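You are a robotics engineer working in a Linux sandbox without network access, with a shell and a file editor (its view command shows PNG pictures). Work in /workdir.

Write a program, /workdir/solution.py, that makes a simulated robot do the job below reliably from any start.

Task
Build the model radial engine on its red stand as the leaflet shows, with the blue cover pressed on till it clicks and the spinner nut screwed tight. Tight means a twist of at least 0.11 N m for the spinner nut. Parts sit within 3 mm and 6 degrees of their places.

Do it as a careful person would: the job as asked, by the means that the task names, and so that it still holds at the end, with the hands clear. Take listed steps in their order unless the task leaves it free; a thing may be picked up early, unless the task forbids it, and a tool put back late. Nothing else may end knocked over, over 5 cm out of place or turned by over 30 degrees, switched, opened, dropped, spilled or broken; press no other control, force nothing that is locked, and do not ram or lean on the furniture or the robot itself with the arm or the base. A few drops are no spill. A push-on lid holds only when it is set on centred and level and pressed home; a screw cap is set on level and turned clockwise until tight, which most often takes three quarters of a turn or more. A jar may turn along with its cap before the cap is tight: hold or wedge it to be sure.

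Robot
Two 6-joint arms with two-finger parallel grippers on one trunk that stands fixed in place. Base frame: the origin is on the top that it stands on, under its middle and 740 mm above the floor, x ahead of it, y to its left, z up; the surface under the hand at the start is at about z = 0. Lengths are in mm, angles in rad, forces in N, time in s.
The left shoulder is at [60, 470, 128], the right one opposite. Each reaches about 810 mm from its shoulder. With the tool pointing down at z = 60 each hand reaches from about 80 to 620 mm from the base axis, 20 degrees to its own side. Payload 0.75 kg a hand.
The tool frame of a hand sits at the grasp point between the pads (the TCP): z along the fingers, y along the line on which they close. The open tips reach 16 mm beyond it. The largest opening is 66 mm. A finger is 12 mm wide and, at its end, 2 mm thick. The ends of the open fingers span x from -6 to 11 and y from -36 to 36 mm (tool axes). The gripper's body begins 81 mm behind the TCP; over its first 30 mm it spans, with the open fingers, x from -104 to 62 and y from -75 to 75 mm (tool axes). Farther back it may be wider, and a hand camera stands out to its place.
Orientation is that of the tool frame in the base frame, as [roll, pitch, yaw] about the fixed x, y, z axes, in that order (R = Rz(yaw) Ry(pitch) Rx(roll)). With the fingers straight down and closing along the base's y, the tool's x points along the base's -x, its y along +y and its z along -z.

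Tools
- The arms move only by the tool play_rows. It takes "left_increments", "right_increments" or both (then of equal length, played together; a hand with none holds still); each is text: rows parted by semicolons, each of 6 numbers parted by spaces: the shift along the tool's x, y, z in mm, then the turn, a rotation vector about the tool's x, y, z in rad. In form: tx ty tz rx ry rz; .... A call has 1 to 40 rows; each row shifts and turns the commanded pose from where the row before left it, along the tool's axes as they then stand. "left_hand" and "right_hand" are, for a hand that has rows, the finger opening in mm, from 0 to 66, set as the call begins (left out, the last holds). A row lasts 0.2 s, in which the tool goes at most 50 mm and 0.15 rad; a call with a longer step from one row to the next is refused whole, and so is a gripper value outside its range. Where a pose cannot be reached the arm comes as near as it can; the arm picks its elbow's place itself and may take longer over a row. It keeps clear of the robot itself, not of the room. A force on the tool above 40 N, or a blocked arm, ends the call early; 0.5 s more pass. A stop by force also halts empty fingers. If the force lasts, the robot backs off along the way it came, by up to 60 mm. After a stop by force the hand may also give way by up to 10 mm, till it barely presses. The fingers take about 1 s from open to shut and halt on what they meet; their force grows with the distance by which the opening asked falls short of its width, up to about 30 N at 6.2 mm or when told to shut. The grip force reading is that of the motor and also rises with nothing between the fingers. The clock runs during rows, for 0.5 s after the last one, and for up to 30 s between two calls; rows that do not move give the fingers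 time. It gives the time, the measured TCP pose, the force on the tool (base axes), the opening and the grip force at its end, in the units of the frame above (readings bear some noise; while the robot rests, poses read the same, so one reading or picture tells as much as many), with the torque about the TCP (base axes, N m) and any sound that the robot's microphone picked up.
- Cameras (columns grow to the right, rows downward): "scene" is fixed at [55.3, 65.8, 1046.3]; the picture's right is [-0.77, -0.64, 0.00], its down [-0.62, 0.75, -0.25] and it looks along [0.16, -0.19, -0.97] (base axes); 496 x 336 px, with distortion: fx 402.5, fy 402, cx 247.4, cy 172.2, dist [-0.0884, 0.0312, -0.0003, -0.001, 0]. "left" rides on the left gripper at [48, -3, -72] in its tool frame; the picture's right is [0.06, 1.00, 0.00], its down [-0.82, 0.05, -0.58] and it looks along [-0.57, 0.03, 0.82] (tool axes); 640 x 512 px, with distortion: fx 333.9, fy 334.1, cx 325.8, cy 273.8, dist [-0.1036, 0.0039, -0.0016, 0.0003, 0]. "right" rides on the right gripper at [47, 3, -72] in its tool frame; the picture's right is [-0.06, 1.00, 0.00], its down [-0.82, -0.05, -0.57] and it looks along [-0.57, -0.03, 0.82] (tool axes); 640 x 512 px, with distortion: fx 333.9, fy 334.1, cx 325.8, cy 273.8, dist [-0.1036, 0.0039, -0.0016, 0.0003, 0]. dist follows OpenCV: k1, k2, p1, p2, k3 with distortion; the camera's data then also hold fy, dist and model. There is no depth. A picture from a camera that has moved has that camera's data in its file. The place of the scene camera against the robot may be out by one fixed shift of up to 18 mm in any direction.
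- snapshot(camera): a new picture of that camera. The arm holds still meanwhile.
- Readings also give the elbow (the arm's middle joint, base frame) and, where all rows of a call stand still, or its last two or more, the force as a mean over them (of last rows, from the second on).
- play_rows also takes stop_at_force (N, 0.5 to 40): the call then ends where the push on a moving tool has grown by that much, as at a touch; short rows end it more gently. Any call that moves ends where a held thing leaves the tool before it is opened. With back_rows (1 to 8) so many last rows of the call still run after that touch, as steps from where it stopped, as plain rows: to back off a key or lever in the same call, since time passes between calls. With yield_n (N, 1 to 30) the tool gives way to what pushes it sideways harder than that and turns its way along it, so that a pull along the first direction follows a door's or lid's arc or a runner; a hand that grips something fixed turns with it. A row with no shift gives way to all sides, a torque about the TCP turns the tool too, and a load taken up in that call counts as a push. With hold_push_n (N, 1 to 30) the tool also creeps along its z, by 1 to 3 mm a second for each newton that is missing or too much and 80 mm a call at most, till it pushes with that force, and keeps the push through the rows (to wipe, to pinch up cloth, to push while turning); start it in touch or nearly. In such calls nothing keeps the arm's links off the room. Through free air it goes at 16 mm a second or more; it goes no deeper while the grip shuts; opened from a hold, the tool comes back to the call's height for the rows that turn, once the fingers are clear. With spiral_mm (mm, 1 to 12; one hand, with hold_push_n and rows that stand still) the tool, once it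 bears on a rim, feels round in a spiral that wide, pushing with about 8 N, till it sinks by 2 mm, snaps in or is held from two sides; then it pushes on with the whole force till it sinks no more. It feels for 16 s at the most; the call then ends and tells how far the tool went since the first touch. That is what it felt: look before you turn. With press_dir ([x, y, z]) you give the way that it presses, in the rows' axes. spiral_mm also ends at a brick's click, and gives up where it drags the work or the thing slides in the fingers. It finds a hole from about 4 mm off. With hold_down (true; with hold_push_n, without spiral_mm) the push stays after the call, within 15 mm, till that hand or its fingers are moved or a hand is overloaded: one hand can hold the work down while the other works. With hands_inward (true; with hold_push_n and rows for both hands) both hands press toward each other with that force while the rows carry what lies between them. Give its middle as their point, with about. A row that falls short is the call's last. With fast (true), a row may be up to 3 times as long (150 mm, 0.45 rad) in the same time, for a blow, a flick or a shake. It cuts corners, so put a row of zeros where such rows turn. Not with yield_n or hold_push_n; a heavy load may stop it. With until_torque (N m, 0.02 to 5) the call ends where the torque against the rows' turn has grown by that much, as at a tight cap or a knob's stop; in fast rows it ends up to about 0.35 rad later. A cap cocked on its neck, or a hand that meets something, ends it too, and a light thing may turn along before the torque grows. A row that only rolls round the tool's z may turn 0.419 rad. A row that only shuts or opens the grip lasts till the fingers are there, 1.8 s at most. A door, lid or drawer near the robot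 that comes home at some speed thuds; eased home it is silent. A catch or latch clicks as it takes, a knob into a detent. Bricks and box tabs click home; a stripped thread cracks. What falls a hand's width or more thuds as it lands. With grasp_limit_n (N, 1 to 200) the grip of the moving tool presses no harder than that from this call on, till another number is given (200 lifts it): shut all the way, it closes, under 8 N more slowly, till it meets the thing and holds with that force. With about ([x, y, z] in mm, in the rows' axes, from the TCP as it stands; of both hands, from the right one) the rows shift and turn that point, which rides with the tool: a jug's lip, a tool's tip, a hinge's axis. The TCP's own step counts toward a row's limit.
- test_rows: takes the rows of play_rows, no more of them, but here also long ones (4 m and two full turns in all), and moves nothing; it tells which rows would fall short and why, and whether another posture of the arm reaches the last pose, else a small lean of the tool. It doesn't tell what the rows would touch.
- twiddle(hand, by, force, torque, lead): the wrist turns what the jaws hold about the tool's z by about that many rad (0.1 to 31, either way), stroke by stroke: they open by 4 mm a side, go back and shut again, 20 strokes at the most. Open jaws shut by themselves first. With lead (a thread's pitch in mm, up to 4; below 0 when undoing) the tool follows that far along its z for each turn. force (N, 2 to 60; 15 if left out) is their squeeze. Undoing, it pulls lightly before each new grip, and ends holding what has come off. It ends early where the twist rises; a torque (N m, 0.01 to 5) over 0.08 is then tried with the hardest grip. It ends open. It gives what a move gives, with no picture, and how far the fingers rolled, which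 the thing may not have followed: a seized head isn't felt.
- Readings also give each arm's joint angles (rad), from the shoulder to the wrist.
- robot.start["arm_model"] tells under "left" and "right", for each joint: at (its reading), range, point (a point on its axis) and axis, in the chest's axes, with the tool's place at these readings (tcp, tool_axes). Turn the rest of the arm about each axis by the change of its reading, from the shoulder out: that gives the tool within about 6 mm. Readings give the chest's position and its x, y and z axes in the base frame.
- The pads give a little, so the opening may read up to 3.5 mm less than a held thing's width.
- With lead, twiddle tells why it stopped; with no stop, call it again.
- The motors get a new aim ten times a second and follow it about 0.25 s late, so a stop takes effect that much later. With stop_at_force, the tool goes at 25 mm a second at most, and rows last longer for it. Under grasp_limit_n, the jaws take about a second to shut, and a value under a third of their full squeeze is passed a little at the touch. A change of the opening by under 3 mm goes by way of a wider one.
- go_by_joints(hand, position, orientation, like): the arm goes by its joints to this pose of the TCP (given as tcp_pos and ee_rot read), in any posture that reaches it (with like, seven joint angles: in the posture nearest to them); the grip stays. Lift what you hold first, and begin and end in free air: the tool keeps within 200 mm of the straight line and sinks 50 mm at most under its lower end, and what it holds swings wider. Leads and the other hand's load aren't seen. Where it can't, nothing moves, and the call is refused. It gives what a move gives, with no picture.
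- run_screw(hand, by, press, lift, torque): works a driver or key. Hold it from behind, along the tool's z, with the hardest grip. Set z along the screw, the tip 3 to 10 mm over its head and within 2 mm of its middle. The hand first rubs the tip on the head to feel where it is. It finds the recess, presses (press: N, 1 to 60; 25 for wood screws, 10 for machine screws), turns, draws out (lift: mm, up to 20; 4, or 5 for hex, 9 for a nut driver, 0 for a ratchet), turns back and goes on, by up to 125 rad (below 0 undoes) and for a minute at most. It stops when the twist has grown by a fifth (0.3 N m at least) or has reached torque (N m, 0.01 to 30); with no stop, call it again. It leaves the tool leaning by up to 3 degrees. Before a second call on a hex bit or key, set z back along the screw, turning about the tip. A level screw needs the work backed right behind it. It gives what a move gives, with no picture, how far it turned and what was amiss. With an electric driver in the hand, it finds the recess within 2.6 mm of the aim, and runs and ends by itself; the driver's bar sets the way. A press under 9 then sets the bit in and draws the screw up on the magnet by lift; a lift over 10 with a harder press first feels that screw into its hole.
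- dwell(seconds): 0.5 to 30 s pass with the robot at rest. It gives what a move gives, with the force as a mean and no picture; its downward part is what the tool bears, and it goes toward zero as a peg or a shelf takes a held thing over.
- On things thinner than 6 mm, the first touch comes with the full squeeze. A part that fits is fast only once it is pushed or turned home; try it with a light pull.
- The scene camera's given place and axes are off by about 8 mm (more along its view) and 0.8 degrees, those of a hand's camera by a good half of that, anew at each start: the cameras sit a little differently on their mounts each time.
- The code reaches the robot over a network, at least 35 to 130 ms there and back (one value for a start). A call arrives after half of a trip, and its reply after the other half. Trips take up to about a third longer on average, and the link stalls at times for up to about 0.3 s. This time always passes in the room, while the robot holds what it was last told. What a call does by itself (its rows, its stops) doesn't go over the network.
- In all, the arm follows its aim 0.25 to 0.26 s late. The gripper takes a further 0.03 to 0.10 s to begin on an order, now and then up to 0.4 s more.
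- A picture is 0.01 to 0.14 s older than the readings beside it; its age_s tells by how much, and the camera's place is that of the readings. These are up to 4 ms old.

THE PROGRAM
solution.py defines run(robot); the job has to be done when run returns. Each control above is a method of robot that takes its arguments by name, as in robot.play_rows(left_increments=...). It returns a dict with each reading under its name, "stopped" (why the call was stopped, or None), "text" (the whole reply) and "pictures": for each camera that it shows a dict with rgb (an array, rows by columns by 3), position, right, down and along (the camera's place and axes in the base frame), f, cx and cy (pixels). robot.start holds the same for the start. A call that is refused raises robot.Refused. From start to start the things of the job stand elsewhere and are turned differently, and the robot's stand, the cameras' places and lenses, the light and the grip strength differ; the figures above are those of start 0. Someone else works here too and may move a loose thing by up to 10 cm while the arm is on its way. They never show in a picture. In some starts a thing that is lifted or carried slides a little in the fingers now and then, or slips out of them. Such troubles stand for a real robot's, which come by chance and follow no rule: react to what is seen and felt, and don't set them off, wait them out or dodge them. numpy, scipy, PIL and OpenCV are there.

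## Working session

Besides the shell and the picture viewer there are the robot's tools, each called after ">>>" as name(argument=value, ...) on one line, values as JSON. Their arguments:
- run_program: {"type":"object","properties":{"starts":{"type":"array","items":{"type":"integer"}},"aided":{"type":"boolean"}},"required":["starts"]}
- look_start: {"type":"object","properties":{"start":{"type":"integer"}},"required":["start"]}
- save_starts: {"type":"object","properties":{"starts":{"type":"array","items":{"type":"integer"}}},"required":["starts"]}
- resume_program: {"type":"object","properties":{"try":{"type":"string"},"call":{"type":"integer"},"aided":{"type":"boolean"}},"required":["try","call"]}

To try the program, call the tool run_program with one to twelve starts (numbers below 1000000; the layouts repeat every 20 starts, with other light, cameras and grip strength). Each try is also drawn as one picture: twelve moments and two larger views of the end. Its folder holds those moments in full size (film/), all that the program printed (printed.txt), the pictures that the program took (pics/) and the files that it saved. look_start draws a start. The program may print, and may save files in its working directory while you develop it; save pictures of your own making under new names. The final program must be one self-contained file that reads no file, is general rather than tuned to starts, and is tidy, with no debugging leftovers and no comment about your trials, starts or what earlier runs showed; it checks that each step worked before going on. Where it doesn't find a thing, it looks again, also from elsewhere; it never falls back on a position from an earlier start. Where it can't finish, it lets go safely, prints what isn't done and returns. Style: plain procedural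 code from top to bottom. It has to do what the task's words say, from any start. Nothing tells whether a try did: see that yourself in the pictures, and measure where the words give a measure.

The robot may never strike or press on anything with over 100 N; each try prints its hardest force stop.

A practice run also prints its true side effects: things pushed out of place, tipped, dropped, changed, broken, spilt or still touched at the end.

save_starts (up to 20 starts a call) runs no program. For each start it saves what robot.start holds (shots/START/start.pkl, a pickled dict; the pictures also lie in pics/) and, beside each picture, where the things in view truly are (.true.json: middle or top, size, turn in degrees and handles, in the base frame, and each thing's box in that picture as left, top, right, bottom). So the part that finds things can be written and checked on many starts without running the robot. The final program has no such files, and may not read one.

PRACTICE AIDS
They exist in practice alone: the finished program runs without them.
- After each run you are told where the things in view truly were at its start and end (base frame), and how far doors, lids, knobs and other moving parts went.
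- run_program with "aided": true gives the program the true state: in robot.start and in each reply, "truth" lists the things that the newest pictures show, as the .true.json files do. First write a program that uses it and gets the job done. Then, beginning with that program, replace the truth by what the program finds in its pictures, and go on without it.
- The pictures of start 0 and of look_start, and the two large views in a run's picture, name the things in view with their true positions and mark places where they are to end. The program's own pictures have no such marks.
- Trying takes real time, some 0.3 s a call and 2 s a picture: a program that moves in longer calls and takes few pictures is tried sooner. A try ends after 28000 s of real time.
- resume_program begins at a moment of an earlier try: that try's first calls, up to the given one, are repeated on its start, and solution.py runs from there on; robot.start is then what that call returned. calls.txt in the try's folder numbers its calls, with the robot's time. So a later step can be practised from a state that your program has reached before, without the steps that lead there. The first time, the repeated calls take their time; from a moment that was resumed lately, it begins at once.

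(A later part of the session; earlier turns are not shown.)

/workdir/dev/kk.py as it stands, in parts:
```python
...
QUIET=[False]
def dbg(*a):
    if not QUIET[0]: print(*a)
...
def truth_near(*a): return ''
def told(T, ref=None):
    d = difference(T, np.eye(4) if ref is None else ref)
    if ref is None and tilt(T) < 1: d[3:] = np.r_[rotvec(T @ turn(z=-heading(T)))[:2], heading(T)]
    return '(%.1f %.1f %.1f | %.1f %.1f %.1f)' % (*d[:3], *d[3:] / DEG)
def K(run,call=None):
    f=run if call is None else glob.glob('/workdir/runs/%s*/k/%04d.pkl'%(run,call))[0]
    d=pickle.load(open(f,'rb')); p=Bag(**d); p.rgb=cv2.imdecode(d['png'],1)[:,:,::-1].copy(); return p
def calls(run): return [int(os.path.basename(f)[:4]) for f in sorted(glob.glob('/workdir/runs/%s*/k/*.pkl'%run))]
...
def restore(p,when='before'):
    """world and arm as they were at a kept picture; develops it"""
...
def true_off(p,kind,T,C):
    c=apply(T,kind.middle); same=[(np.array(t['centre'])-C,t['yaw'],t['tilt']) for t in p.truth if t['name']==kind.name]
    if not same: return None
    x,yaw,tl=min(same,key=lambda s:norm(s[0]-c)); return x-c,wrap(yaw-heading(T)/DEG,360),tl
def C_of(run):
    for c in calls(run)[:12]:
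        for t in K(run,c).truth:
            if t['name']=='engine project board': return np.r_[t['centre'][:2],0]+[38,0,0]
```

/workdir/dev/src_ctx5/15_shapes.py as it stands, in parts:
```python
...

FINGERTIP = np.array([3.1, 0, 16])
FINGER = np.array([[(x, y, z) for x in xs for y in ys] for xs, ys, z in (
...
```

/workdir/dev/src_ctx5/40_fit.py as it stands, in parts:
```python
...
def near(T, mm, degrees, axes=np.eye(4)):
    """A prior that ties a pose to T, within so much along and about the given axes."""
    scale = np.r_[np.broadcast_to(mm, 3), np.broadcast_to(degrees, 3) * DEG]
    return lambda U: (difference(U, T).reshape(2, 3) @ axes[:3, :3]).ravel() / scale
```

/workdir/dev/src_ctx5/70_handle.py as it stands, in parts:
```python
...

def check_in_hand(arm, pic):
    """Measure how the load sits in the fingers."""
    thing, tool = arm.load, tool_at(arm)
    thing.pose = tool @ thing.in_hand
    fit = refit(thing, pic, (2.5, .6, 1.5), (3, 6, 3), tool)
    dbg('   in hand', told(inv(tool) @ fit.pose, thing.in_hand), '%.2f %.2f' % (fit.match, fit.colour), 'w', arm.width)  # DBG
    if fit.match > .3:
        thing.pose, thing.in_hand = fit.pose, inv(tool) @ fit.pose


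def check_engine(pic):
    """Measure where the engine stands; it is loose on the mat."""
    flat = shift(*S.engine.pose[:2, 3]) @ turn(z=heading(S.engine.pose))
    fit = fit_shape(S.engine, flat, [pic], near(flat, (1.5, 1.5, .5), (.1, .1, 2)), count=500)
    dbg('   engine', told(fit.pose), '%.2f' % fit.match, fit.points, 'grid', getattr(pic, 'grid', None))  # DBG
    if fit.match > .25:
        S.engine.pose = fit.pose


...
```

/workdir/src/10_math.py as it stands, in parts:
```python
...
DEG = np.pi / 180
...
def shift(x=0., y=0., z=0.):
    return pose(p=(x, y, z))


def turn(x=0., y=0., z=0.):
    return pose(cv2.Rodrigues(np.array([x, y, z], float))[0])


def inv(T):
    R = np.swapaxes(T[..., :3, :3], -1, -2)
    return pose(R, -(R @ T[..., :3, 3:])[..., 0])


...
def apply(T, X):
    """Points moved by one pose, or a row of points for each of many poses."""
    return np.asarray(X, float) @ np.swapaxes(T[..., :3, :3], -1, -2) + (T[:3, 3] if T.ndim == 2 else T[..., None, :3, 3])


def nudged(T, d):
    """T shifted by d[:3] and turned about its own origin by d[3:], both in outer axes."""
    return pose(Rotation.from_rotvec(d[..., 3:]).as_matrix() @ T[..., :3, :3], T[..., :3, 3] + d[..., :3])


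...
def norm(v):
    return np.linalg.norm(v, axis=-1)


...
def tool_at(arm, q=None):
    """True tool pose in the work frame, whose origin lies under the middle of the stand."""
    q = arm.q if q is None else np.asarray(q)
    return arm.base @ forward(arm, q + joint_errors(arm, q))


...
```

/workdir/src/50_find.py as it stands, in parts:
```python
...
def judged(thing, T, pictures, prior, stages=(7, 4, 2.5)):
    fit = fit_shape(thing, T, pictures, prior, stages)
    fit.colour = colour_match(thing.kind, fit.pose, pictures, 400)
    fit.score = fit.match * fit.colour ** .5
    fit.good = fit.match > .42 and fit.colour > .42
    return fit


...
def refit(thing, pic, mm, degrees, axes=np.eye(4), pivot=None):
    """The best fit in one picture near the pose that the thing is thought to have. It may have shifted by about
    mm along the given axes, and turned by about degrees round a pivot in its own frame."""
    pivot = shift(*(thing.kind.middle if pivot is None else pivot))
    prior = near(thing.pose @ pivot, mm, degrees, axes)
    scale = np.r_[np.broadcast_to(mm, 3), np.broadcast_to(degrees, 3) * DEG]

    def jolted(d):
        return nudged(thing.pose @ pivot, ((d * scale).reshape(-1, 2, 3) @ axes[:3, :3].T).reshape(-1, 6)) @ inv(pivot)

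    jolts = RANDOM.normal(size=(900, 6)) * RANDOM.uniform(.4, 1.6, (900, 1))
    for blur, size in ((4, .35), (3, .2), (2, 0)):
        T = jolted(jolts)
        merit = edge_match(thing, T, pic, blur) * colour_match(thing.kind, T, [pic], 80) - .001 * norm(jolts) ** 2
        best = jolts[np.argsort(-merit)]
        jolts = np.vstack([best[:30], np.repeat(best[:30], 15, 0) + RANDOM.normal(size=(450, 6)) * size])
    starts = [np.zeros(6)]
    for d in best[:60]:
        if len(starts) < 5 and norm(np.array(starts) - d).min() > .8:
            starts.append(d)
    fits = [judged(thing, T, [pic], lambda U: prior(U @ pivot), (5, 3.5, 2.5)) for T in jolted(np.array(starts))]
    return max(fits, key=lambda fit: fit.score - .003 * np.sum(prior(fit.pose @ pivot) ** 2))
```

View /workdir/v/a.png

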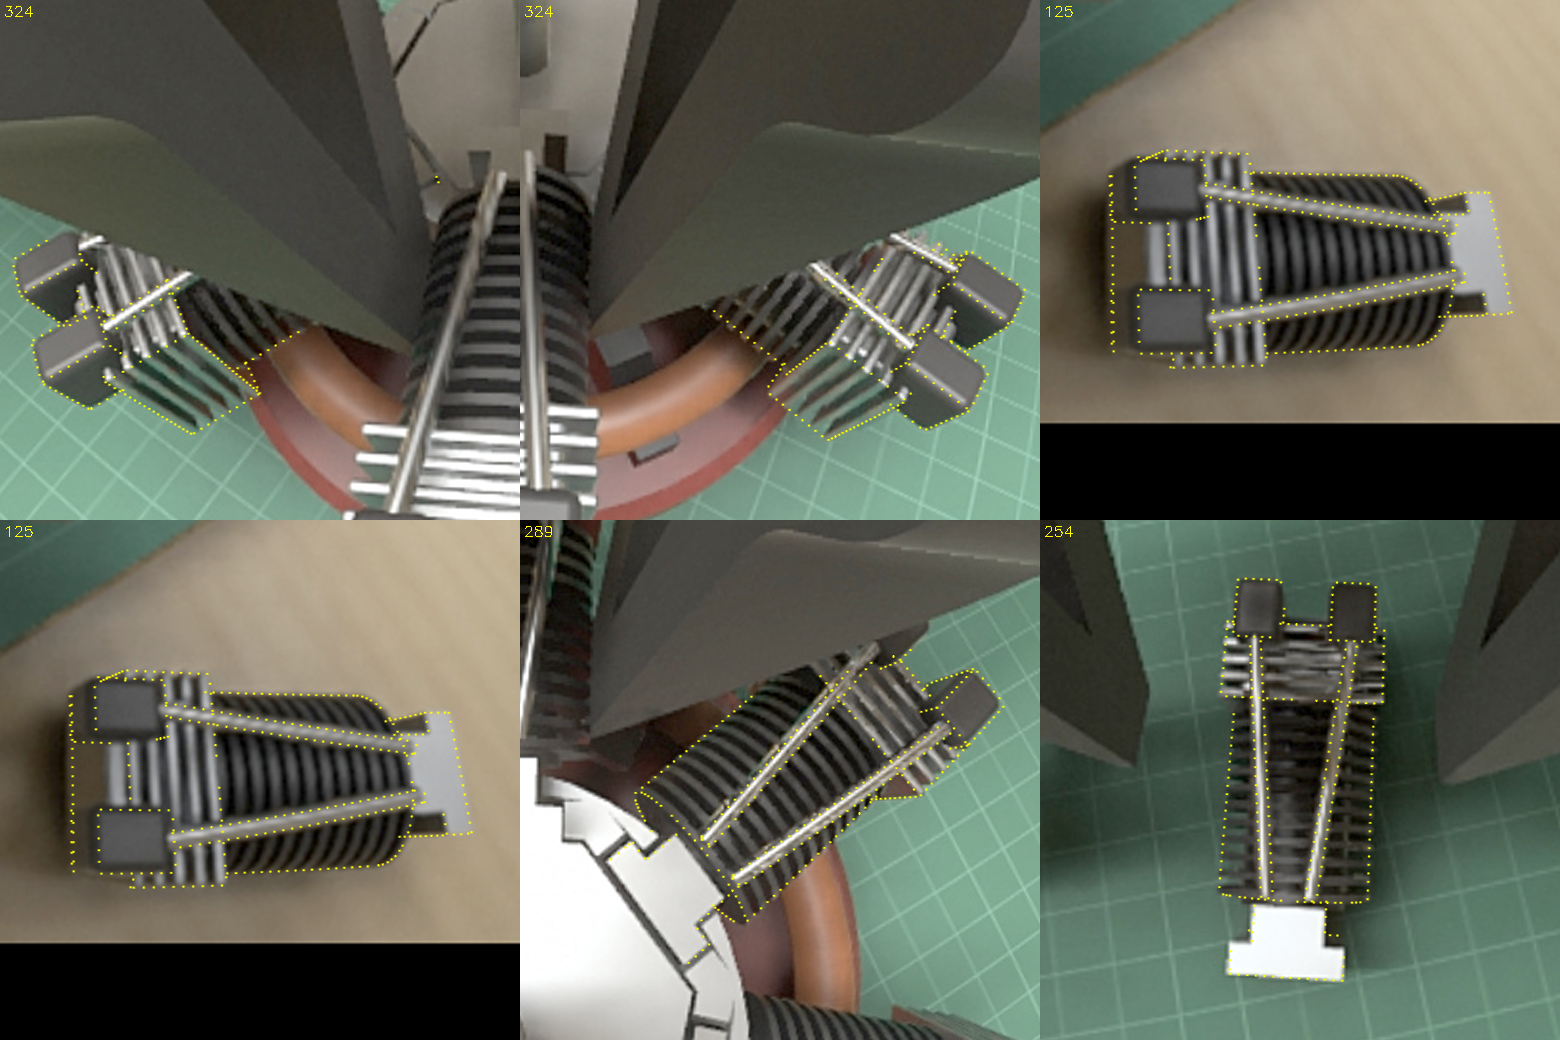

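```bash
cd /workdir; python3 - <<'E'
f='src/50_find.py'; s=open(f).read()
i=s.index("    fits = [judged(thing, T, [pic], lambda U: prior(U @ pivot), (5, 3.5, 2.5))")
s=s[:i]+'''
    def best_fit(poses):
        fits = [judged(thing, T, [pic], lambda U: prior(U @ pivot), (5, 3.5, 2.5)) for T in poses]
        return max(fits, key=lambda fit: fit.score - .002 * np.sum(prior(fit.pose @ pivot) ** 2))

    fit = best_fit(jolted(np.array(starts)))
    if fit.points:
        sizes, ways = np.linalg.eigh(fit.weight * np.outer(*[np.repeat([1, 1 / thing.kind.radius], 3)] * 2))
        vague = ways.T[:2] * np.repeat([1, 1 / thing.kind.radius], 3)
        fit = best_fit(nudged(fit.pose, np.array([(0, 0), (2, 0), (-2, 0), (0, 1.5), (0, -1.5)]) @ vague))
    return fit
'''
open(f,'w').write(s)
f='src/70_handle.py'; s=open(f).read()
i=s.index('def check_in_hand'); j=s.index('def check_engine')
s=s[:i]+'''def check_in_hand(arm, pic, play=1.):
    """Measure how the load sits in the fingers: much as it did, unless the picture shows plainly that it has slid."""
    thing, tool = arm.load, tool_at(arm)
    thing.pose = tool @ thing.in_hand
    pads = shift(*apply(inv(thing.in_hand), PADS))
    prior = near(thing.pose @ pads, np.array([.6, .3, .6]) * play, np.array([1.5, 2.5, 1.5]) * play, tool)
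    stayed = judged(thing, thing.pose, [pic], lambda T: prior(T @ pads), (4, 2.5))
    slid = refit(thing, pic, (2.5, .5, 3), (4, 8, 2.5), tool, pads[:3, 3])
    fit = slid if slid.score > stayed.score + .03 else stayed
    dbg('   in hand', 'SLID' if fit is slid else '', told(inv(tool) @ fit.pose, thing.in_hand), '%.2f %.2f (%.2f %.2f)' % (fit.match, fit.colour, stayed.score, slid.score), 'w', arm.width, truth_near(thing.kind, fit.pose))  # DBG
    if fit.match > .3:
        thing.pose, thing.in_hand = fit.pose, inv(tool) @ fit.pose


'''+s[j:]
open(f,'w').write(s)
f='src/15_shapes.py'; s=open(f).read()
s=s.replace("FINGERTIP = np.array([3.1, 0, 16])","FINGERTIP, PADS = np.array([3.1, 0, 16]), np.array([3., 0, 10])")
open(f,'w').write(s)
E
cat > /tmp/g.py <<'E'
exec(open('/workdir/dev/kk.py').read())
import time
QUIET[0]=True
run=sys.argv[1]; C=C_of(run); rng=np.random.default_rng(1); bad=0; n=0; tt=0; last=None; prev=None
for c in calls(run):
    p=K(run,c)
    if not any(d['held'] for d in p.before) or p.green is None: last=None; continue
    arm=restore(p); th=arm.load; tool=tool_at(arm)
    first=last is None
    if not first: th.in_hand=last
    b=th.in_hand
    t0=time.time(); check_in_hand(arm,p,2 if first else 1); tt+=time.time()-t0; n+=1
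    last=th.in_hand; F=th.pose
    tr=true_off(p,th.kind,F,C)
    s=''
    for k in range(3):
        d=rng.normal(size=6)*[3,.2,3,2*DEG,9*DEG,1*DEG]
        th.in_hand=shift(3,0,10)@shift(*d[:3])@turn(*d[3:])@shift(-3,0,-10)@last
        check_in_hand(arm,p); e=norm(apply(th.pose,th.kind.nose)-apply(F,th.kind.nose))
        if e>1: s+=' [%.1f d %.0f %.0f %.0f]'%(e,d[0],d[2],d[4]/DEG); bad+=1
    if s or (tr is not None and abs(tr[0]).max()>1.4): print(c,th.kind.name[:8],told(last,b),'T',None if tr is None else tr[0].round(0),s)
print(n,'bad',bad,'time',tt/n)
E
./py /tmp/g.py 013_start41 > /tmp/o1 2>&1 & ./py /tmp/g.py 013_start52 > /tmp/o2 2>&1; wait; cat /tmp/o1 /tmp/o2; ./py /tmp/g.py 013_start56
```

```text
53 exhaust  (0.1 0.1 -0.2 | -0.0 0.5 -0.0) T [ 0. -1.  1.]  [2.1 d 0 -3 2]
97 finned c (0.3 -0.0 -0.3 | -0.1 0.8 -0.2) T [-0.  1. -0.]  [2.7 d 1 -3 8]
198 finned c (0.1 -0.0 -0.1 | 0.0 0.1 -0.0) T [ 0. -0. -1.]  [1.5 d -1 1 -0]
205 finned c (-0.1 0.0 -0.0 | -0.1 -0.3 0.1) T [ 0. -0. -0.]  [1.6 d -4 5 -7] [3.2 d 2 2 9]
292 finned c (0.1 -0.0 -0.1 | 0.1 0.2 0.0) T [-0.  0.  0.]  [1.1 d 1 0 -5]
314 finned c (-0.0 0.3 -0.1 | -0.1 -0.1 0.8) T [-1. -0. -1.]  [3.5 d 0 5 -11]
318 finned c (-0.1 -0.1 0.1 | 0.3 -0.0 -0.2) T [-0.  0. -0.]  [1.5 d 1 0 4] [1.5 d 2 1 -2]
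324 finned c (0.0 0.0 -0.0 | -0.1 0.0 -0.1) T [-0. -0.  0.]  [9.0 d 5 11 -4]
59 bad 10 time 0.3242604692103499
60 exhaust  (-0.3 0.2 -2.0 | -0.7 -2.2 -0.0) T [-1.  1. -1.] 
75 finned c (0.2 0.5 -0.4 | 0.6 0.4 -0.7) T [-0. -1. -0.]  [1.8 d 3 -2 4]
79 finned c (0.2 0.1 -0.2 | -0.7 0.4 0.1) T [ 0. -0. -1.]  [2.2 d 5 -2 -2] [1.2 d 0 -2 -9] [8.5 d 5 -7 23]
83 finned c (0.1 -0.0 -0.1 | -0.3 0.7 0.2) T [-0. -0. -0.]  [1.3 d 0 -3 -0]
97 finned c (-0.3 -0.0 0.2 | -0.8 -0.4 -0.0) T [-0. -1.  0.]  [1.2 d 2 5 -10] [1.0 d -2 -4 -9] [1.1 d 2 -1 -1]
100 finned c (0.1 0.0 -0.0 | -0.3 0.3 0.0) T [ 0. -0. -1.]  [2.2 d -3 1 -4]
121 finned c (-0.1 -0.0 0.2 | -0.2 -0.1 0.0) T [ 0. -1. -1.]  [1.1 d -2 -7 -6] [1.1 d 3 -5 8] [1.2 d -1 -3 2]
124 finned c (-0.2 0.0 0.2 | -0.0 -0.2 0.0) T [ 0. -0.  0.]  [1.7 d -4 -3 1] [1.4 d 0 -2 16] [1.6 d -2 -1 1]
153 finned c (0.1 -0.0 -0.1 | 0.0 0.1 -0.1) T [-0. -0. -0.]  [1.8 d 2 -2 0]
280 finned c (-0.3 0.3 -0.2 | 0.0 -1.0 0.5) T [-0. -0. -0.]  [3.8 d -2 1 -10] [1.4 d -1 -4 9]
282 finned c (-2.6 0.0 3.6 | -0.7 -3.4 -0.2) T [-2.  1.  3.]  [3.5 d 5 3 -19]
284 finned c (-0.0 0.0 0.0 | -0.2 -0.0 -0.0) T [-2.  1.  3.]  [2.2 d -3 1 -3]
289 finned c (0.0 -0.1 -0.0 | 0.5 -0.0 -0.0) T [-2.  1.  3.]  [18.0 d -11 -2 -5] [3.6 d -7 -3 14] [3.6 d -2 -3 0]
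292 finned c (0.0 0.0 -0.1 | -0.0 -0.1 -0.0) T [-2.  1.  3.]  [3.5 d 3 -1 -7]
299 finned c (0.0 -0.0 0.0 | 0.1 -0.0 0.0) T [-2.  1.  3.]  [1.8 d 2 -1 -5] [1.8 d 3 4 -12]
302 finned c (-0.0 -0.0 -0.1 | 0.1 -0.2 -0.0) T [-2.  1.  3.]  [1.5 d 0 -3 2] [2.2 d -3 3 -7]
311 finned c (0.0 0.0 -0.0 | -0.2 0.1 -0.0) T [-2.  1.  3.] 
314 finned c (-0.1 0.0 0.1 | 0.0 -0.2 -0.0) T [-2.  1.  4.] 
323 finned c (-0.4 -0.0 0.4 | -0.0 -1.5 0.0) T [-2.  1.  4.] 
326 finned c (-0.0 -0.0 0.1 | 0.1 0.1 0.0) T [-2.  1.  3.] 
335 finned c (-0.0 0.0 -0.0 | -0.1 -0.1 -0.0) T [-3.  1.  4.]  [1.1 d 3 0 -4] [3.5 d 3 -1 1] [12.7 d 5 11 -4]
338 finned c (0.0 -0.0 -0.0 | 0.2 -0.0 0.0) T [-2.  0.  3.]  [3.4 d 2 -2 0]
347 finned c (0.0 0.1 -0.1 | -0.4 -0.1 -0.0) T [-2.  1.  4.]  [5.1 d 1 -1 11] [4.1 d 6 0 7]
350 finned c (0.0 0.0 0.1 | -0.1 0.1 -0.1) T [-2.  0.  4.] 
359 finned c (0.0 -0.0 -0.1 | 0.1 -0.1 -0.0) T [-2.  1.  4.] 
362 finned c (0.0 -0.0 -0.0 | 0.0 0.0 0.0) T [-2.  1.  3.] 
371 finned c (0.0 -0.0 0.0 | 0.1 -0.0 0.0) T [-2.  0.  3.]  [1.0 d 0 -1 -10]
374 finned c (0.0 0.0 0.0 | 0.0 0.1 -0.0) T [-2.  1.  4.]  [3.8 d 7 -2 8]
379 finned c (0.0 -0.0 -0.1 | 0.1 -0.1 -0.0) T [-2.  1.  4.]  [3.1 d -0 -8 15]
56 bad 37 time 0.3346847253186362
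46 exhaust  (-0.0 0.1 0.4 | 0.2 0.0 -0.0) T [-2.  0.  1.] 
65 exhaust  (0.0 -0.3 0.5 | 0.5 0.4 -0.0) T [-1.  0.  0.]  [2.6 d 3 -0 10] [3.3 d -0 -4 -6] [1.4 d -0 4 -8]
77 exhaust  (0.1 -0.1 0.3 | 0.3 0.2 -0.0) T [-1. -0. -0.]  [1.6 d -4 -3 -3] [2.2 d -1 -1 -3]
90 finned c (0.9 -0.4 0.2 | -0.3 1.9 2.1) T [ 1. -0.  0.]  [16.5 d -4 -6 8]
92 finned c (-0.1 0.1 0.1 | 0.3 0.2 0.1) T [-0. -0. -1.]  [1.8 d -2 2 18] [1.8 d -2 -0 -0] [1.9 d -5 -2 6]
127 finned c (-0.1 -0.1 0.2 | 0.2 -0.1 0.0) T [ 0.  0. -0.]  [1.1 d -5 -1 -3]
31 bad 10 time 0.33639639423739526
```

```bash
cd /workdir; sed -n '268,330p' runs/013_start41/dbg.txt | cut -c1-170; grep -h TROUBLE runs/013*/dbg.txt
```

```text
[336  544]    shut 30.2 32.6
[339  548]    in hand (-0.1 0.0 -1.0 | 0.1 0.2 0.1) 0.61 0.92 w 30.2
[342  558]    in hand (0.0 0.0 -0.0 | 0.1 0.2 -0.0) 0.54 0.73 w 30.4
[342  558]    engine (0.9 0.7 0.3 | 0.1 -0.1 -0.4) 0.46 159 grid [ 2.55  0.54  0.25  0.04  0.17 -0.1 ]
[344  560]    in hand (-0.0 -0.0 0.0 | -0.2 -0.0 0.8) 0.54 0.77 w 30.4
[344  560]    engine (1.0 0.8 0.1 | 0.1 -0.1 -0.7) 0.45 157 grid [ 2.6   0.61  0.02  0.04  0.19 -0.1 ]
[351  569] unsettled [-0.5  -0.39  2.23] [0.05 0.66 0.05]
[351  569]    over gate [ 0.5   0.39 69.27]
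[352  570]    by arm [ 0.17 -0.61 58.53]
[353  570]    in hand (0.0 -0.0 -0.1 | -0.2 -0.1 0.5) 0.57 0.78 w 30.4
[353  570]    engine (1.4 0.8 -0.1 | 0.0 -0.0 -0.6) 0.45 162 grid [ 2.53  0.68  0.1   0.02  0.18 -0.1 ]
[353  570]    gate 68 [-3.53 -2.04 59.02] T:+0 +0 -1 z135 y95 t1 E0 0 0
[355  572]    in hand (0.1 0.1 -0.1 | -0.2 0.1 0.1) 0.59 0.77 w 30.4
[355  572]    engine (1.2 0.9 0.1 | 0.0 -0.1 -0.4) 0.47 158 grid [ 2.52  0.94  0.31  0.02  0.17 -0.09]
[362  582] unsettled [0.12 0.64 0.82] [-0.29 -0.12 -0.3 ]
[362  582]    over gate [-0.12 -0.64 41.68]
[363  583]    by arm [ 2.14  0.07 32.14]
[364  583]    in hand (0.0 -0.0 0.1 | -0.0 0.2 0.2) 0.57 0.77 w 30.4
[364  583]    engine (1.4 0.9 0.0 | -0.0 0.1 -0.3) 0.45 157 grid [ 2.67  1.01  0.15  0.02  0.19 -0.09]
[364  583]    gate 39 [-1.49 -1.32 31.86] T:-0 +0 -1 z108 y95 t1 E0 0 0
[367  589]    reply play_rows None {'heard': 'snap'}
[367  589]    click at 6
[367  589]    down [2.28 0.06 0.83]
[371  595]    engine (0.9 0.7 0.9 | 0.1 -0.0 -0.7) 0.39 286 grid [ 2.46  1.08 -0.06 -0.    0.18 -0.08]
[371  595]    place blue cover (0.2 -0.2 68.7 | 0.1 -0.1 -151.1) moved (-3.5 -1.2 0.8 | 0.7 -0.9 -0.7) 0.49 0.91 T:-0 +0 -2 z77 y96 t0 E0 0 0
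[371  595]    ON blue cover (1.0 0.4 0.8 | 0.0 0.0 -0.4)
[371  595] STATE ignition 0 cpu 42
[371  595] MOVE right ignition ring (-83.9 -232.3 17.5 | -0.0 0.0 -3.6) seat 1.0 grip (8.4 0.0 18.7 | 0.0 20.0 0.0)
[373  602]    place ignition ring (-84.3 -231.9 18.7 | 2.2 1.3 56.2) moved (-0.4 0.4 1.3 | 2.1 1.3 -0.2) 0.61 0.75 T:+0 +0 -0 z23 y-90 t0 E0 0 0
[377  609]    at grip [-0.49  0.03  0.71]
[378  610]    shut 43.5 33.2
[381  614]    in hand (1.1 0.1 -1.3 | -0.6 1.8 0.4) 0.60 0.81 w 43.5
[383  622]    in hand (-2.6 0.2 3.5 | 0.0 -0.3 0.1) 0.54 0.78 w 43.4
[383  622]    engine (1.1 0.5 0.2 | 0.1 -0.0 -0.9) 0.41 238 grid [ 2.59  0.53  0.15  0.05  0.18 -0.11]
[385  623]    in hand (-0.0 -0.1 -0.0 | 0.2 0.0 0.1) 0.58 0.78 w 43.4
[385  623]    engine (1.2 0.6 0.1 | -0.0 0.0 0.1) 0.44 226 grid [ 2.5   0.76 -0.02  0.04  0.19 -0.09]
[391  631]    over gate [ 0.27 -0.22 63.99]
[392  633]    by arm [-0.15 -1.6  50.74]
[393  633]    in hand (0.1 0.0 -0.2 | -0.2 0.1 0.9) 0.58 0.76 w 43.4
[393  633]    engine (1.0 0.6 0.4 | 0.1 -0.1 -0.3) 0.43 222 grid [ 2.85  0.81  0.29  0.04  0.18 -0.09]
[393  633]    gate 61 [-3.13 -2.7  50.63] T:-1 +0 -1 z129 y68 t2 E0 0 0
[395  636]    in hand (0.5 -0.2 -0.0 | -0.3 3.9 0.1) 0.55 0.74 w 43.4
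[395  636]    engine (1.1 0.8 0.6 | -0.0 -0.0 -0.5) 0.37 201 grid [ 2.77  1.22  0.12  0.    0.26 -0.07]
[396  637]    reply play_rows stopped in row 3 (right hand): the held thing left the tool; the commanded pose is now the measured one {'stopped in row 3 (right hand)': 't
[396  637] CUT stopped in row 3 (right hand): the held thing left the tool; the commanded pose is now the measured one []
[396  637] TROUBLE the ignition ring slipped out of the fingers
[433  731] TROUBLE the ignition ring is nowhere to be seen
[471  812] TROUBLE the ignition ring is nowhere to be seen
[507  896] TROUBLE the ignition ring is nowhere to be seen
[544  986] TROUBLE the ignition ring is nowhere to be seen
[582 1077] TROUBLE the ignition ring is nowhere to be seen
[619 1163] TROUBLE the ignition ring is nowhere to be seen
[655 1250] TROUBLE the ignition ring is nowhere to be seen
[691 1339] TROUBLE the ignition ring is nowhere to be seen
[691 1339] GIVEN UP the ignition ring could not be fitted
[396  637] TROUBLE the ignition ring slipped out of the fingers
[433  731] TROUBLE the ignition ring is nowhere to be seen
[471  812] TROUBLE the ignition ring is nowhere to be seen
[507  896] TROUBLE the ignition ring is nowhere to be seen
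[544  986] TROUBLE the ignition ring is nowhere to be seen
[582 1077] TROUBLE the ignition ring is nowhere to be seen
[619 1163] TROUBLE the ignition ring is nowhere to be seen
[655 1250] TROUBLE the ignition ring is nowhere to be seen
[691 1339] TROUBLE the ignition ring is nowhere to be seen
[384  576] TROUBLE no free way for the left hand
[384  576] TROUBLE no free way for the left hand
[384  576] TROUBLE no free way for the left hand
[384  576] TROUBLE no free way for the left hand
[384  576] TROUBLE no free way for the left hand
[384  576] TROUBLE no free way for the left hand
[384  576] TROUBLE no free way for the left hand
[384  576] TROUBLE no free way for the left hand
[384  576] TROUBLE no free way for the left hand
[111  204] TROUBLE the finned cylinder is not where it was
[187  337] TROUBLE the finned cylinder did not stay on the engine
[223  425] TROUBLE the finned cylinder is nowhere to be seen
[326  633] TROUBLE no free way for the left hand
```

```bash
cd /workdir; ls dev runs/012_start16 | head -70; cat runs/012_start16/dbg.txt | cut -c1-200 | tail -50
```

```text
dev:
base0.py
cal4.py
data.py
dims.py
fitkin.py
geo.py
h.py
kin.py
kin12.pkl
kin3.pkl
kk.py
models.pkl
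mont.py
pics4.pkl
poses.pkl
recal.py
resid.py
sight.pkl
src_ctx4
src_ctx5
testfind.py
testplan.py
truthfit.py
x1.py
x2.py
x3.py
x4.py
x5.py
xc.py
zoom.py

runs/012_start16:
calls.txt
dbg.txt
film
film.png
k
log.pkl
pics
printed.txt
solution.py
[68  641]  q6 0.595 [ -0.04   0.08 134.67] w 24.8 24.5 Fz 6.6 Tz 0.03 lag -8.3 -1.0 wood z113 y-90 hub  z123 y-83 spin z140 y-19 cran z73 y-90 372 -51
[69  642]  q6 0.676 [ -0.03  -0.02 134.69] w 24.8 24.4 Fz 6.6 Tz 0.02 lag -7.4 -0.6 wood z113 y-90 hub  z123 y-83 spin z140 y-24 cran z73 y-90 372 -51
[70  643]  q6 0.756 [ -0.03  -0.12 134.69] w 24.8 24.0 Fz 8.8 Tz 0.04 lag -7.8 -0.7 wood z113 y-90 hub  z123 y-83 spin z139 y-28 cran z73 y-90 372 -51
[71  644]  q6 0.835 [ -0.03  -0.12 134.68] w 24.8 23.8 Fz 6.0 Tz 0.12 lag -6.4 -0.8 wood z113 y-90 hub  z123 y-83 spin z139 y-33 cran z73 y-90 372 -51
[72  646]  q6 0.913 [ -0.03  -0.22 134.58] w 24.8 24.3 Fz 7.0 Tz 0.08 lag -7.3 -2.9 wood z113 y-90 hub  z123 y-83 spin z139 y-37 cran z73 y-90 372 -51
[73  647]  q6 0.997 [ -0.03  -0.33 134.67] w 24.8 23.6 Fz 6.9 Tz 0.05 lag -6.5 0.8 wood z113 y-90 hub  z123 y-83 spin z139 y-42 cran z73 y-90 372 -51
[74  648]  q6 1.076 [ -0.02  -0.42 134.68] w 24.8 24.4 Fz 7.5 Tz 0.03 lag -6.3 -0.1 wood z113 y-90 hub  z123 y-83 spin z139 y-47 cran z73 y-90 372 -51
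[75  649]  q6 1.153 [ -0.03  -0.43 134.67] w 24.8 24.1 Fz 5.1 Tz 0.0 lag -6.0 -3.6 wood z113 y-90 hub  z123 y-83 spin z139 y-51 cran z73 y-90 372 -51
[76  650]  q6 1.242 [ -0.12  -0.53 134.66] w 24.8 23.9 Fz 8.9 Tz 0.06 lag -5.8 5.3 wood z113 y-90 hub  z123 y-83 spin z139 y-56 cran z73 y-90 372 -51
[77  651]  q6 1.313 [ -0.12  -0.63 134.58] w 24.8 23.7 Fz 7.8 Tz 0.0 lag -6.4 -3.7 wood z113 y-90 hub  z123 y-83 spin z139 y-60 cran z73 y-90 372 -51
[78  652]  q6 1.399 [ -0.11  -0.73 134.59] w 24.8 24.1 Fz 8.0 Tz 0.04 lag -6.0 2.3 wood z113 y-90 hub  z123 y-83 spin z139 y-65 cran z73 y-90 372 -51
[79  654]  q6 1.475 [ -0.21  -0.73 134.6 ] w 24.8 23.6 Fz 6.6 Tz 0.04 lag -6.4 -1.7 wood z113 y-90 hub  z123 y-83 spin z139 y-69 cran z73 y-90 372 -51
[80  655]  q6 1.553 [ -0.21  -0.83 134.59] w 24.8 23.0 Fz 5.7 Tz 0.11 lag -5.4 -3.1 wood z113 y-90 hub  z123 y-83 spin z139 y-74 cran z73 y-90 372 -51
[81  656]  q6 1.633 [ -0.41  -1.04 134.28] w 24.8 24.2 Fz 0.8 Tz 0.1 lag -7.2 -3.8 wood z113 y-91 hub  z123 y-84 spin z139 y-78 cran z73 y-90 372 -51
[82  657]  q6 1.712 [ -0.5   -1.04 134.28] w 24.8 24.2 Fz 1.5 Tz 0.1 lag -6.0 -4.5 wood z113 y-94 hub  z123 y-87 spin z139 y-83 cran z73 y-90 372 -51
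[83  658]  q6 1.789 [ -0.61  -0.94 133.98] w 25.1 24.0 Fz 15.9 Tz 0.21 lag -5.1 -7.4 wood z113 y-96 hub  z123 y-89 spin z139 y-86 cran z73 y-90 372 -51
[84  660]  q6 1.868 [ -0.71  -0.84 133.86] w 25.1 24.0 Fz 15.3 Tz 0.25 lag -5.5 -7.9 wood z113 y-99 hub  z123 y-92 spin z139 y-89 cran z73 y-90 372 -51
[85  661]  q6 1.949 [ -0.81  -0.43 133.88] w 25.1 23.6 Fz 0.5 Tz 0.24 lag -4.0 -7.7 wood z113 y-102 hub  z123 y-95 spin z139 y-92 cran z73 y-90 372 -51
[86  662]  q6 2.024 [ -0.81  -0.33 133.86] w 25.1 24.3 Fz 13.6 Tz 0.31 lag -2.3 -11.8 wood z113 y-105 hub  z123 y-99 spin z139 y-96 cran z73 y-90 372 -51
[87  663]  q6 2.106 [ -1.21   0.08 133.78] w 25.1 23.7 Fz 11.9 Tz 0.24 lag -5.6 -9.9 wood z113 y-106 hub  z123 y-100 spin z139 y-97 cran z73 y-90 372 -51
[88  664]  q6 2.187 [ -1.43   0.68 133.66] w 25.1 23.7 Fz 4.3 Tz 0.22 lag -5.1 -9.5 wood z113 y-107 hub  z123 y-100 spin z139 y-97 cran z73 y-90 372 -51
[89  665]  q6 2.274 [ -1.22   0.69 133.68] w 24.8 24.2 Fz 5.2 Tz 0.13 lag -5.2 -2.2 wood z113 y-108 hub  z123 y-100 spin z139 y-97 cran z73 y-90 372 -51
[90  667]  q6 2.346 [ -1.12   0.69 133.69] w 24.8 24.1 Fz 4.0 Tz 0.21 lag -5.1 -10.1 wood z113 y-108 hub  z123 y-101 spin z139 y-97 cran z73 y-90 372 -51
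[91  668]  q6 2.422 [ -1.13   0.78 133.67] w 24.6 23.9 Fz 5.9 Tz 0.22 lag -5.1 -14.5 wood z113 y-109 hub  z123 y-101 spin z139 y-97 cran z73 y-90 372 -52
[92  669]  q6 2.432 [ -1.14   0.78 133.64] w 24.6 24.3 Fz 13.8 Tz 0.25 lag -4.6 -16.2 wood z113 y-109 hub  z123 y-101 spin z139 y-97 cran z73 y-90 372 -52
[93  670]  q6 2.446 [ -1.13   0.78 133.65] w 24.6 23.8 Fz 8.6 Tz 0.26 lag -3.5 -13.9 wood z113 y-109 hub  z123 y-101 spin z139 y-97 cran z73 y-90 372 -52
[94  671]  q6 2.460 [ -1.14   0.88 133.65] w 24.6 24.3 Fz 13.7 Tz 0.25 lag -4.1 -11.9 wood z113 y-110 hub  z123 y-102 spin z139 y-97 cran z73 y-90 372 -52
[95  672]  q6 2.473 [ -1.14   0.98 133.65] w 24.6 23.7 Fz 12.7 Tz 0.23 lag -3.8 -11.5 wood z113 y-110 hub  z123 y-102 spin z139 y-97 cran z73 y-90 372 -52
[96  674]  q6 2.485 [ -1.14   1.09 133.56] w 24.6 24.4 Fz 12.4 Tz 0.25 lag -3.5 -11.1 wood z113 y-110 hub  z123 y-102 spin z139 y-97 cran z73 y-90 372 -52
[97  675]  q6 2.501 [ -1.14   0.98 133.64] w 24.6 24.0 Fz 0.7 Tz 0.16 lag -3.1 -7.6 wood z113 y-110 hub  z123 y-102 spin z139 y-97 cran z73 y-90 372 -52
[98  676]  q6 2.512 [ -1.14   1.09 133.56] w 24.6 24.2 Fz 17.5 Tz 0.2 lag -4.0 -8.3 wood z113 y-111 hub  z123 y-102 spin z139 y-97 cran z73 y-90 372 -52
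[99  677]  q6 2.522 [ -1.14   1.09 133.56] w 24.6 24.1 Fz 2.8 Tz 0.16 lag -4.6 -10.4 wood z113 y-111 hub  z123 y-103 spin z139 y-97 cran z73 y-90 372 -52
[100  678]  q6 2.540 [ -1.14   0.99 133.56] w 24.6 24.3 Fz 4.8 Tz 0.15 lag -4.2 -4.3 wood z113 y-112 hub  z123 y-103 spin z139 y-97 cran z73 y-90 372 -52
[101  679]  q6 2.551 [ -1.13   1.1  133.59] w 24.6 23.9 Fz 17.5 Tz 0.16 lag -5.5 -5.7 wood z113 y-112 hub  z123 y-104 spin z139 y-97 cran z73 y-90 372 -52
[102  681]  q6 2.557 [ -1.14   0.99 133.56] w 24.6 24.4 Fz 3.3 Tz 0.14 lag -5.3 -11.5 wood z113 y-113 hub  z123 y-104 spin z139 y-97 cran z73 y-90 372 -52
[103  682]  q6 2.582 [ -1.03   0.79 133.58] w 24.8 24.0 Fz 4.7 Tz 0.11 lag -5.8 1.6 wood z113 y-114 hub  z123 y-104 spin z139 y-97 cran z73 y-90 372 -52
[104  683]  q6 2.585 [ -1.03   0.79 133.58] w 24.8 23.9 Fz 8.4 Tz 0.13 lag -6.0 -7.5 wood z113 y-115 hub  z123 y-105 spin z139 y-97 cran z73 y-90 372 -52
[105  684]  q6 2.601 [ -1.03   0.58 133.55] w 24.8 23.9 Fz -0.1 Tz 0.06 lag -1.9 -3.6 wood z113 y-115 hub  z123 y-105 spin z139 y-97 cran z73 y-90 372 -52
[106  685]  q6 2.613 [ -1.03   0.58 133.57] w 24.8 24.1 Fz 8.1 Tz 0.19 lag -1.1 -3.1 wood z113 y-116 hub  z123 y-106 spin z139 y-97 cran z73 y-90 372 -52
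[107  686]  q6 2.620 [ -1.03   0.58 133.57] w 24.8 23.6 Fz 12.9 Tz 0.18 lag -1.6 -8.2 wood z113 y-116 hub  z123 y-106 spin z139 y-97 cran z73 y-90 372 -52
[108  688]  q6 2.634 [ -1.03   0.58 133.57] w 24.8 24.1 Fz 11.8 Tz 0.21 lag -2.5 -6.3 wood z113 y-117 hub  z123 y-106 spin z139 y-97 cran z73 y-90 372 -52
[109  689]  q6 2.643 [ -1.02   0.59 133.58] w 24.8 24.3 Fz 12.1 Tz 0.18 lag -1.4 -9.8 wood z113 y-117 hub  z123 y-107 spin z139 y-97 cran z73 y-90 372 -52
[110  690]  q6 2.657 [ -0.93   0.69 133.57] w 24.8 24.0 Fz 12.7 Tz 0.22 lag -2.5 -7.2 wood z113 y-118 hub  z123 y-107 spin z139 y-97 cran z73 y-90 372 -52
[111  691]  q6 2.667 [ -1.03   0.69 133.57] w 24.8 23.7 Fz 11.3 Tz 0.21 lag -3.5 -9.2 wood z113 y-118 hub  z123 y-107 spin z139 y-97 cran z73 y-90 372 -52
[112  692]  q6 2.680 [ -0.94   0.68 133.54] w 24.8 24.3 Fz 13.7 Tz 0.23 lag -2.4 -7.8 wood z113 y-118 hub  z123 y-108 spin z139 y-97 cran z73 y-90 372 -52
[113  694]  q6 2.687 [ -0.92   0.69 133.59] w 24.8 24.1 Fz 11.1 Tz 0.25 lag -1.9 -13.6 wood z113 y-119 hub  z123 y-108 spin z139 y-97 cran z73 y-90 372 -52
[114  695]  q6 2.700 [ -0.93   0.79 133.48] w 24.8 23.7 Fz 13.5 Tz 0.3 lag -3.3 -11.9 wood z113 y-119 hub  z123 y-108 spin z139 y-97 cran z73 y-90 372 -52
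[115  696]  q6 2.709 [ -0.93   0.89 133.48] w 24.8 23.4 Fz 13.8 Tz 0.34 lag -3.5 -14.9 wood z113 y-119 hub  z123 y-108 spin z139 y-97 cran z73 y-90 372 -52
[116  697]  q6 2.719 [ -0.94   0.88 133.45] w 24.8 23.8 Fz 13.0 Tz 0.29 lag -3.4 -17.6 wood z113 y-120 hub  z123 y-109 spin z139 y-97 cran z73 y-90 372 -52
[117  700]  q6 2.719 [ -0.94   0.88 133.55] w 24.8 23.8 Fz 11.1 Tz 0.3 lag -3.4 -17.6 wood z113 y-120 hub  z123 y-109 spin z139 y-97 cran z73 y-90 372 -52
```

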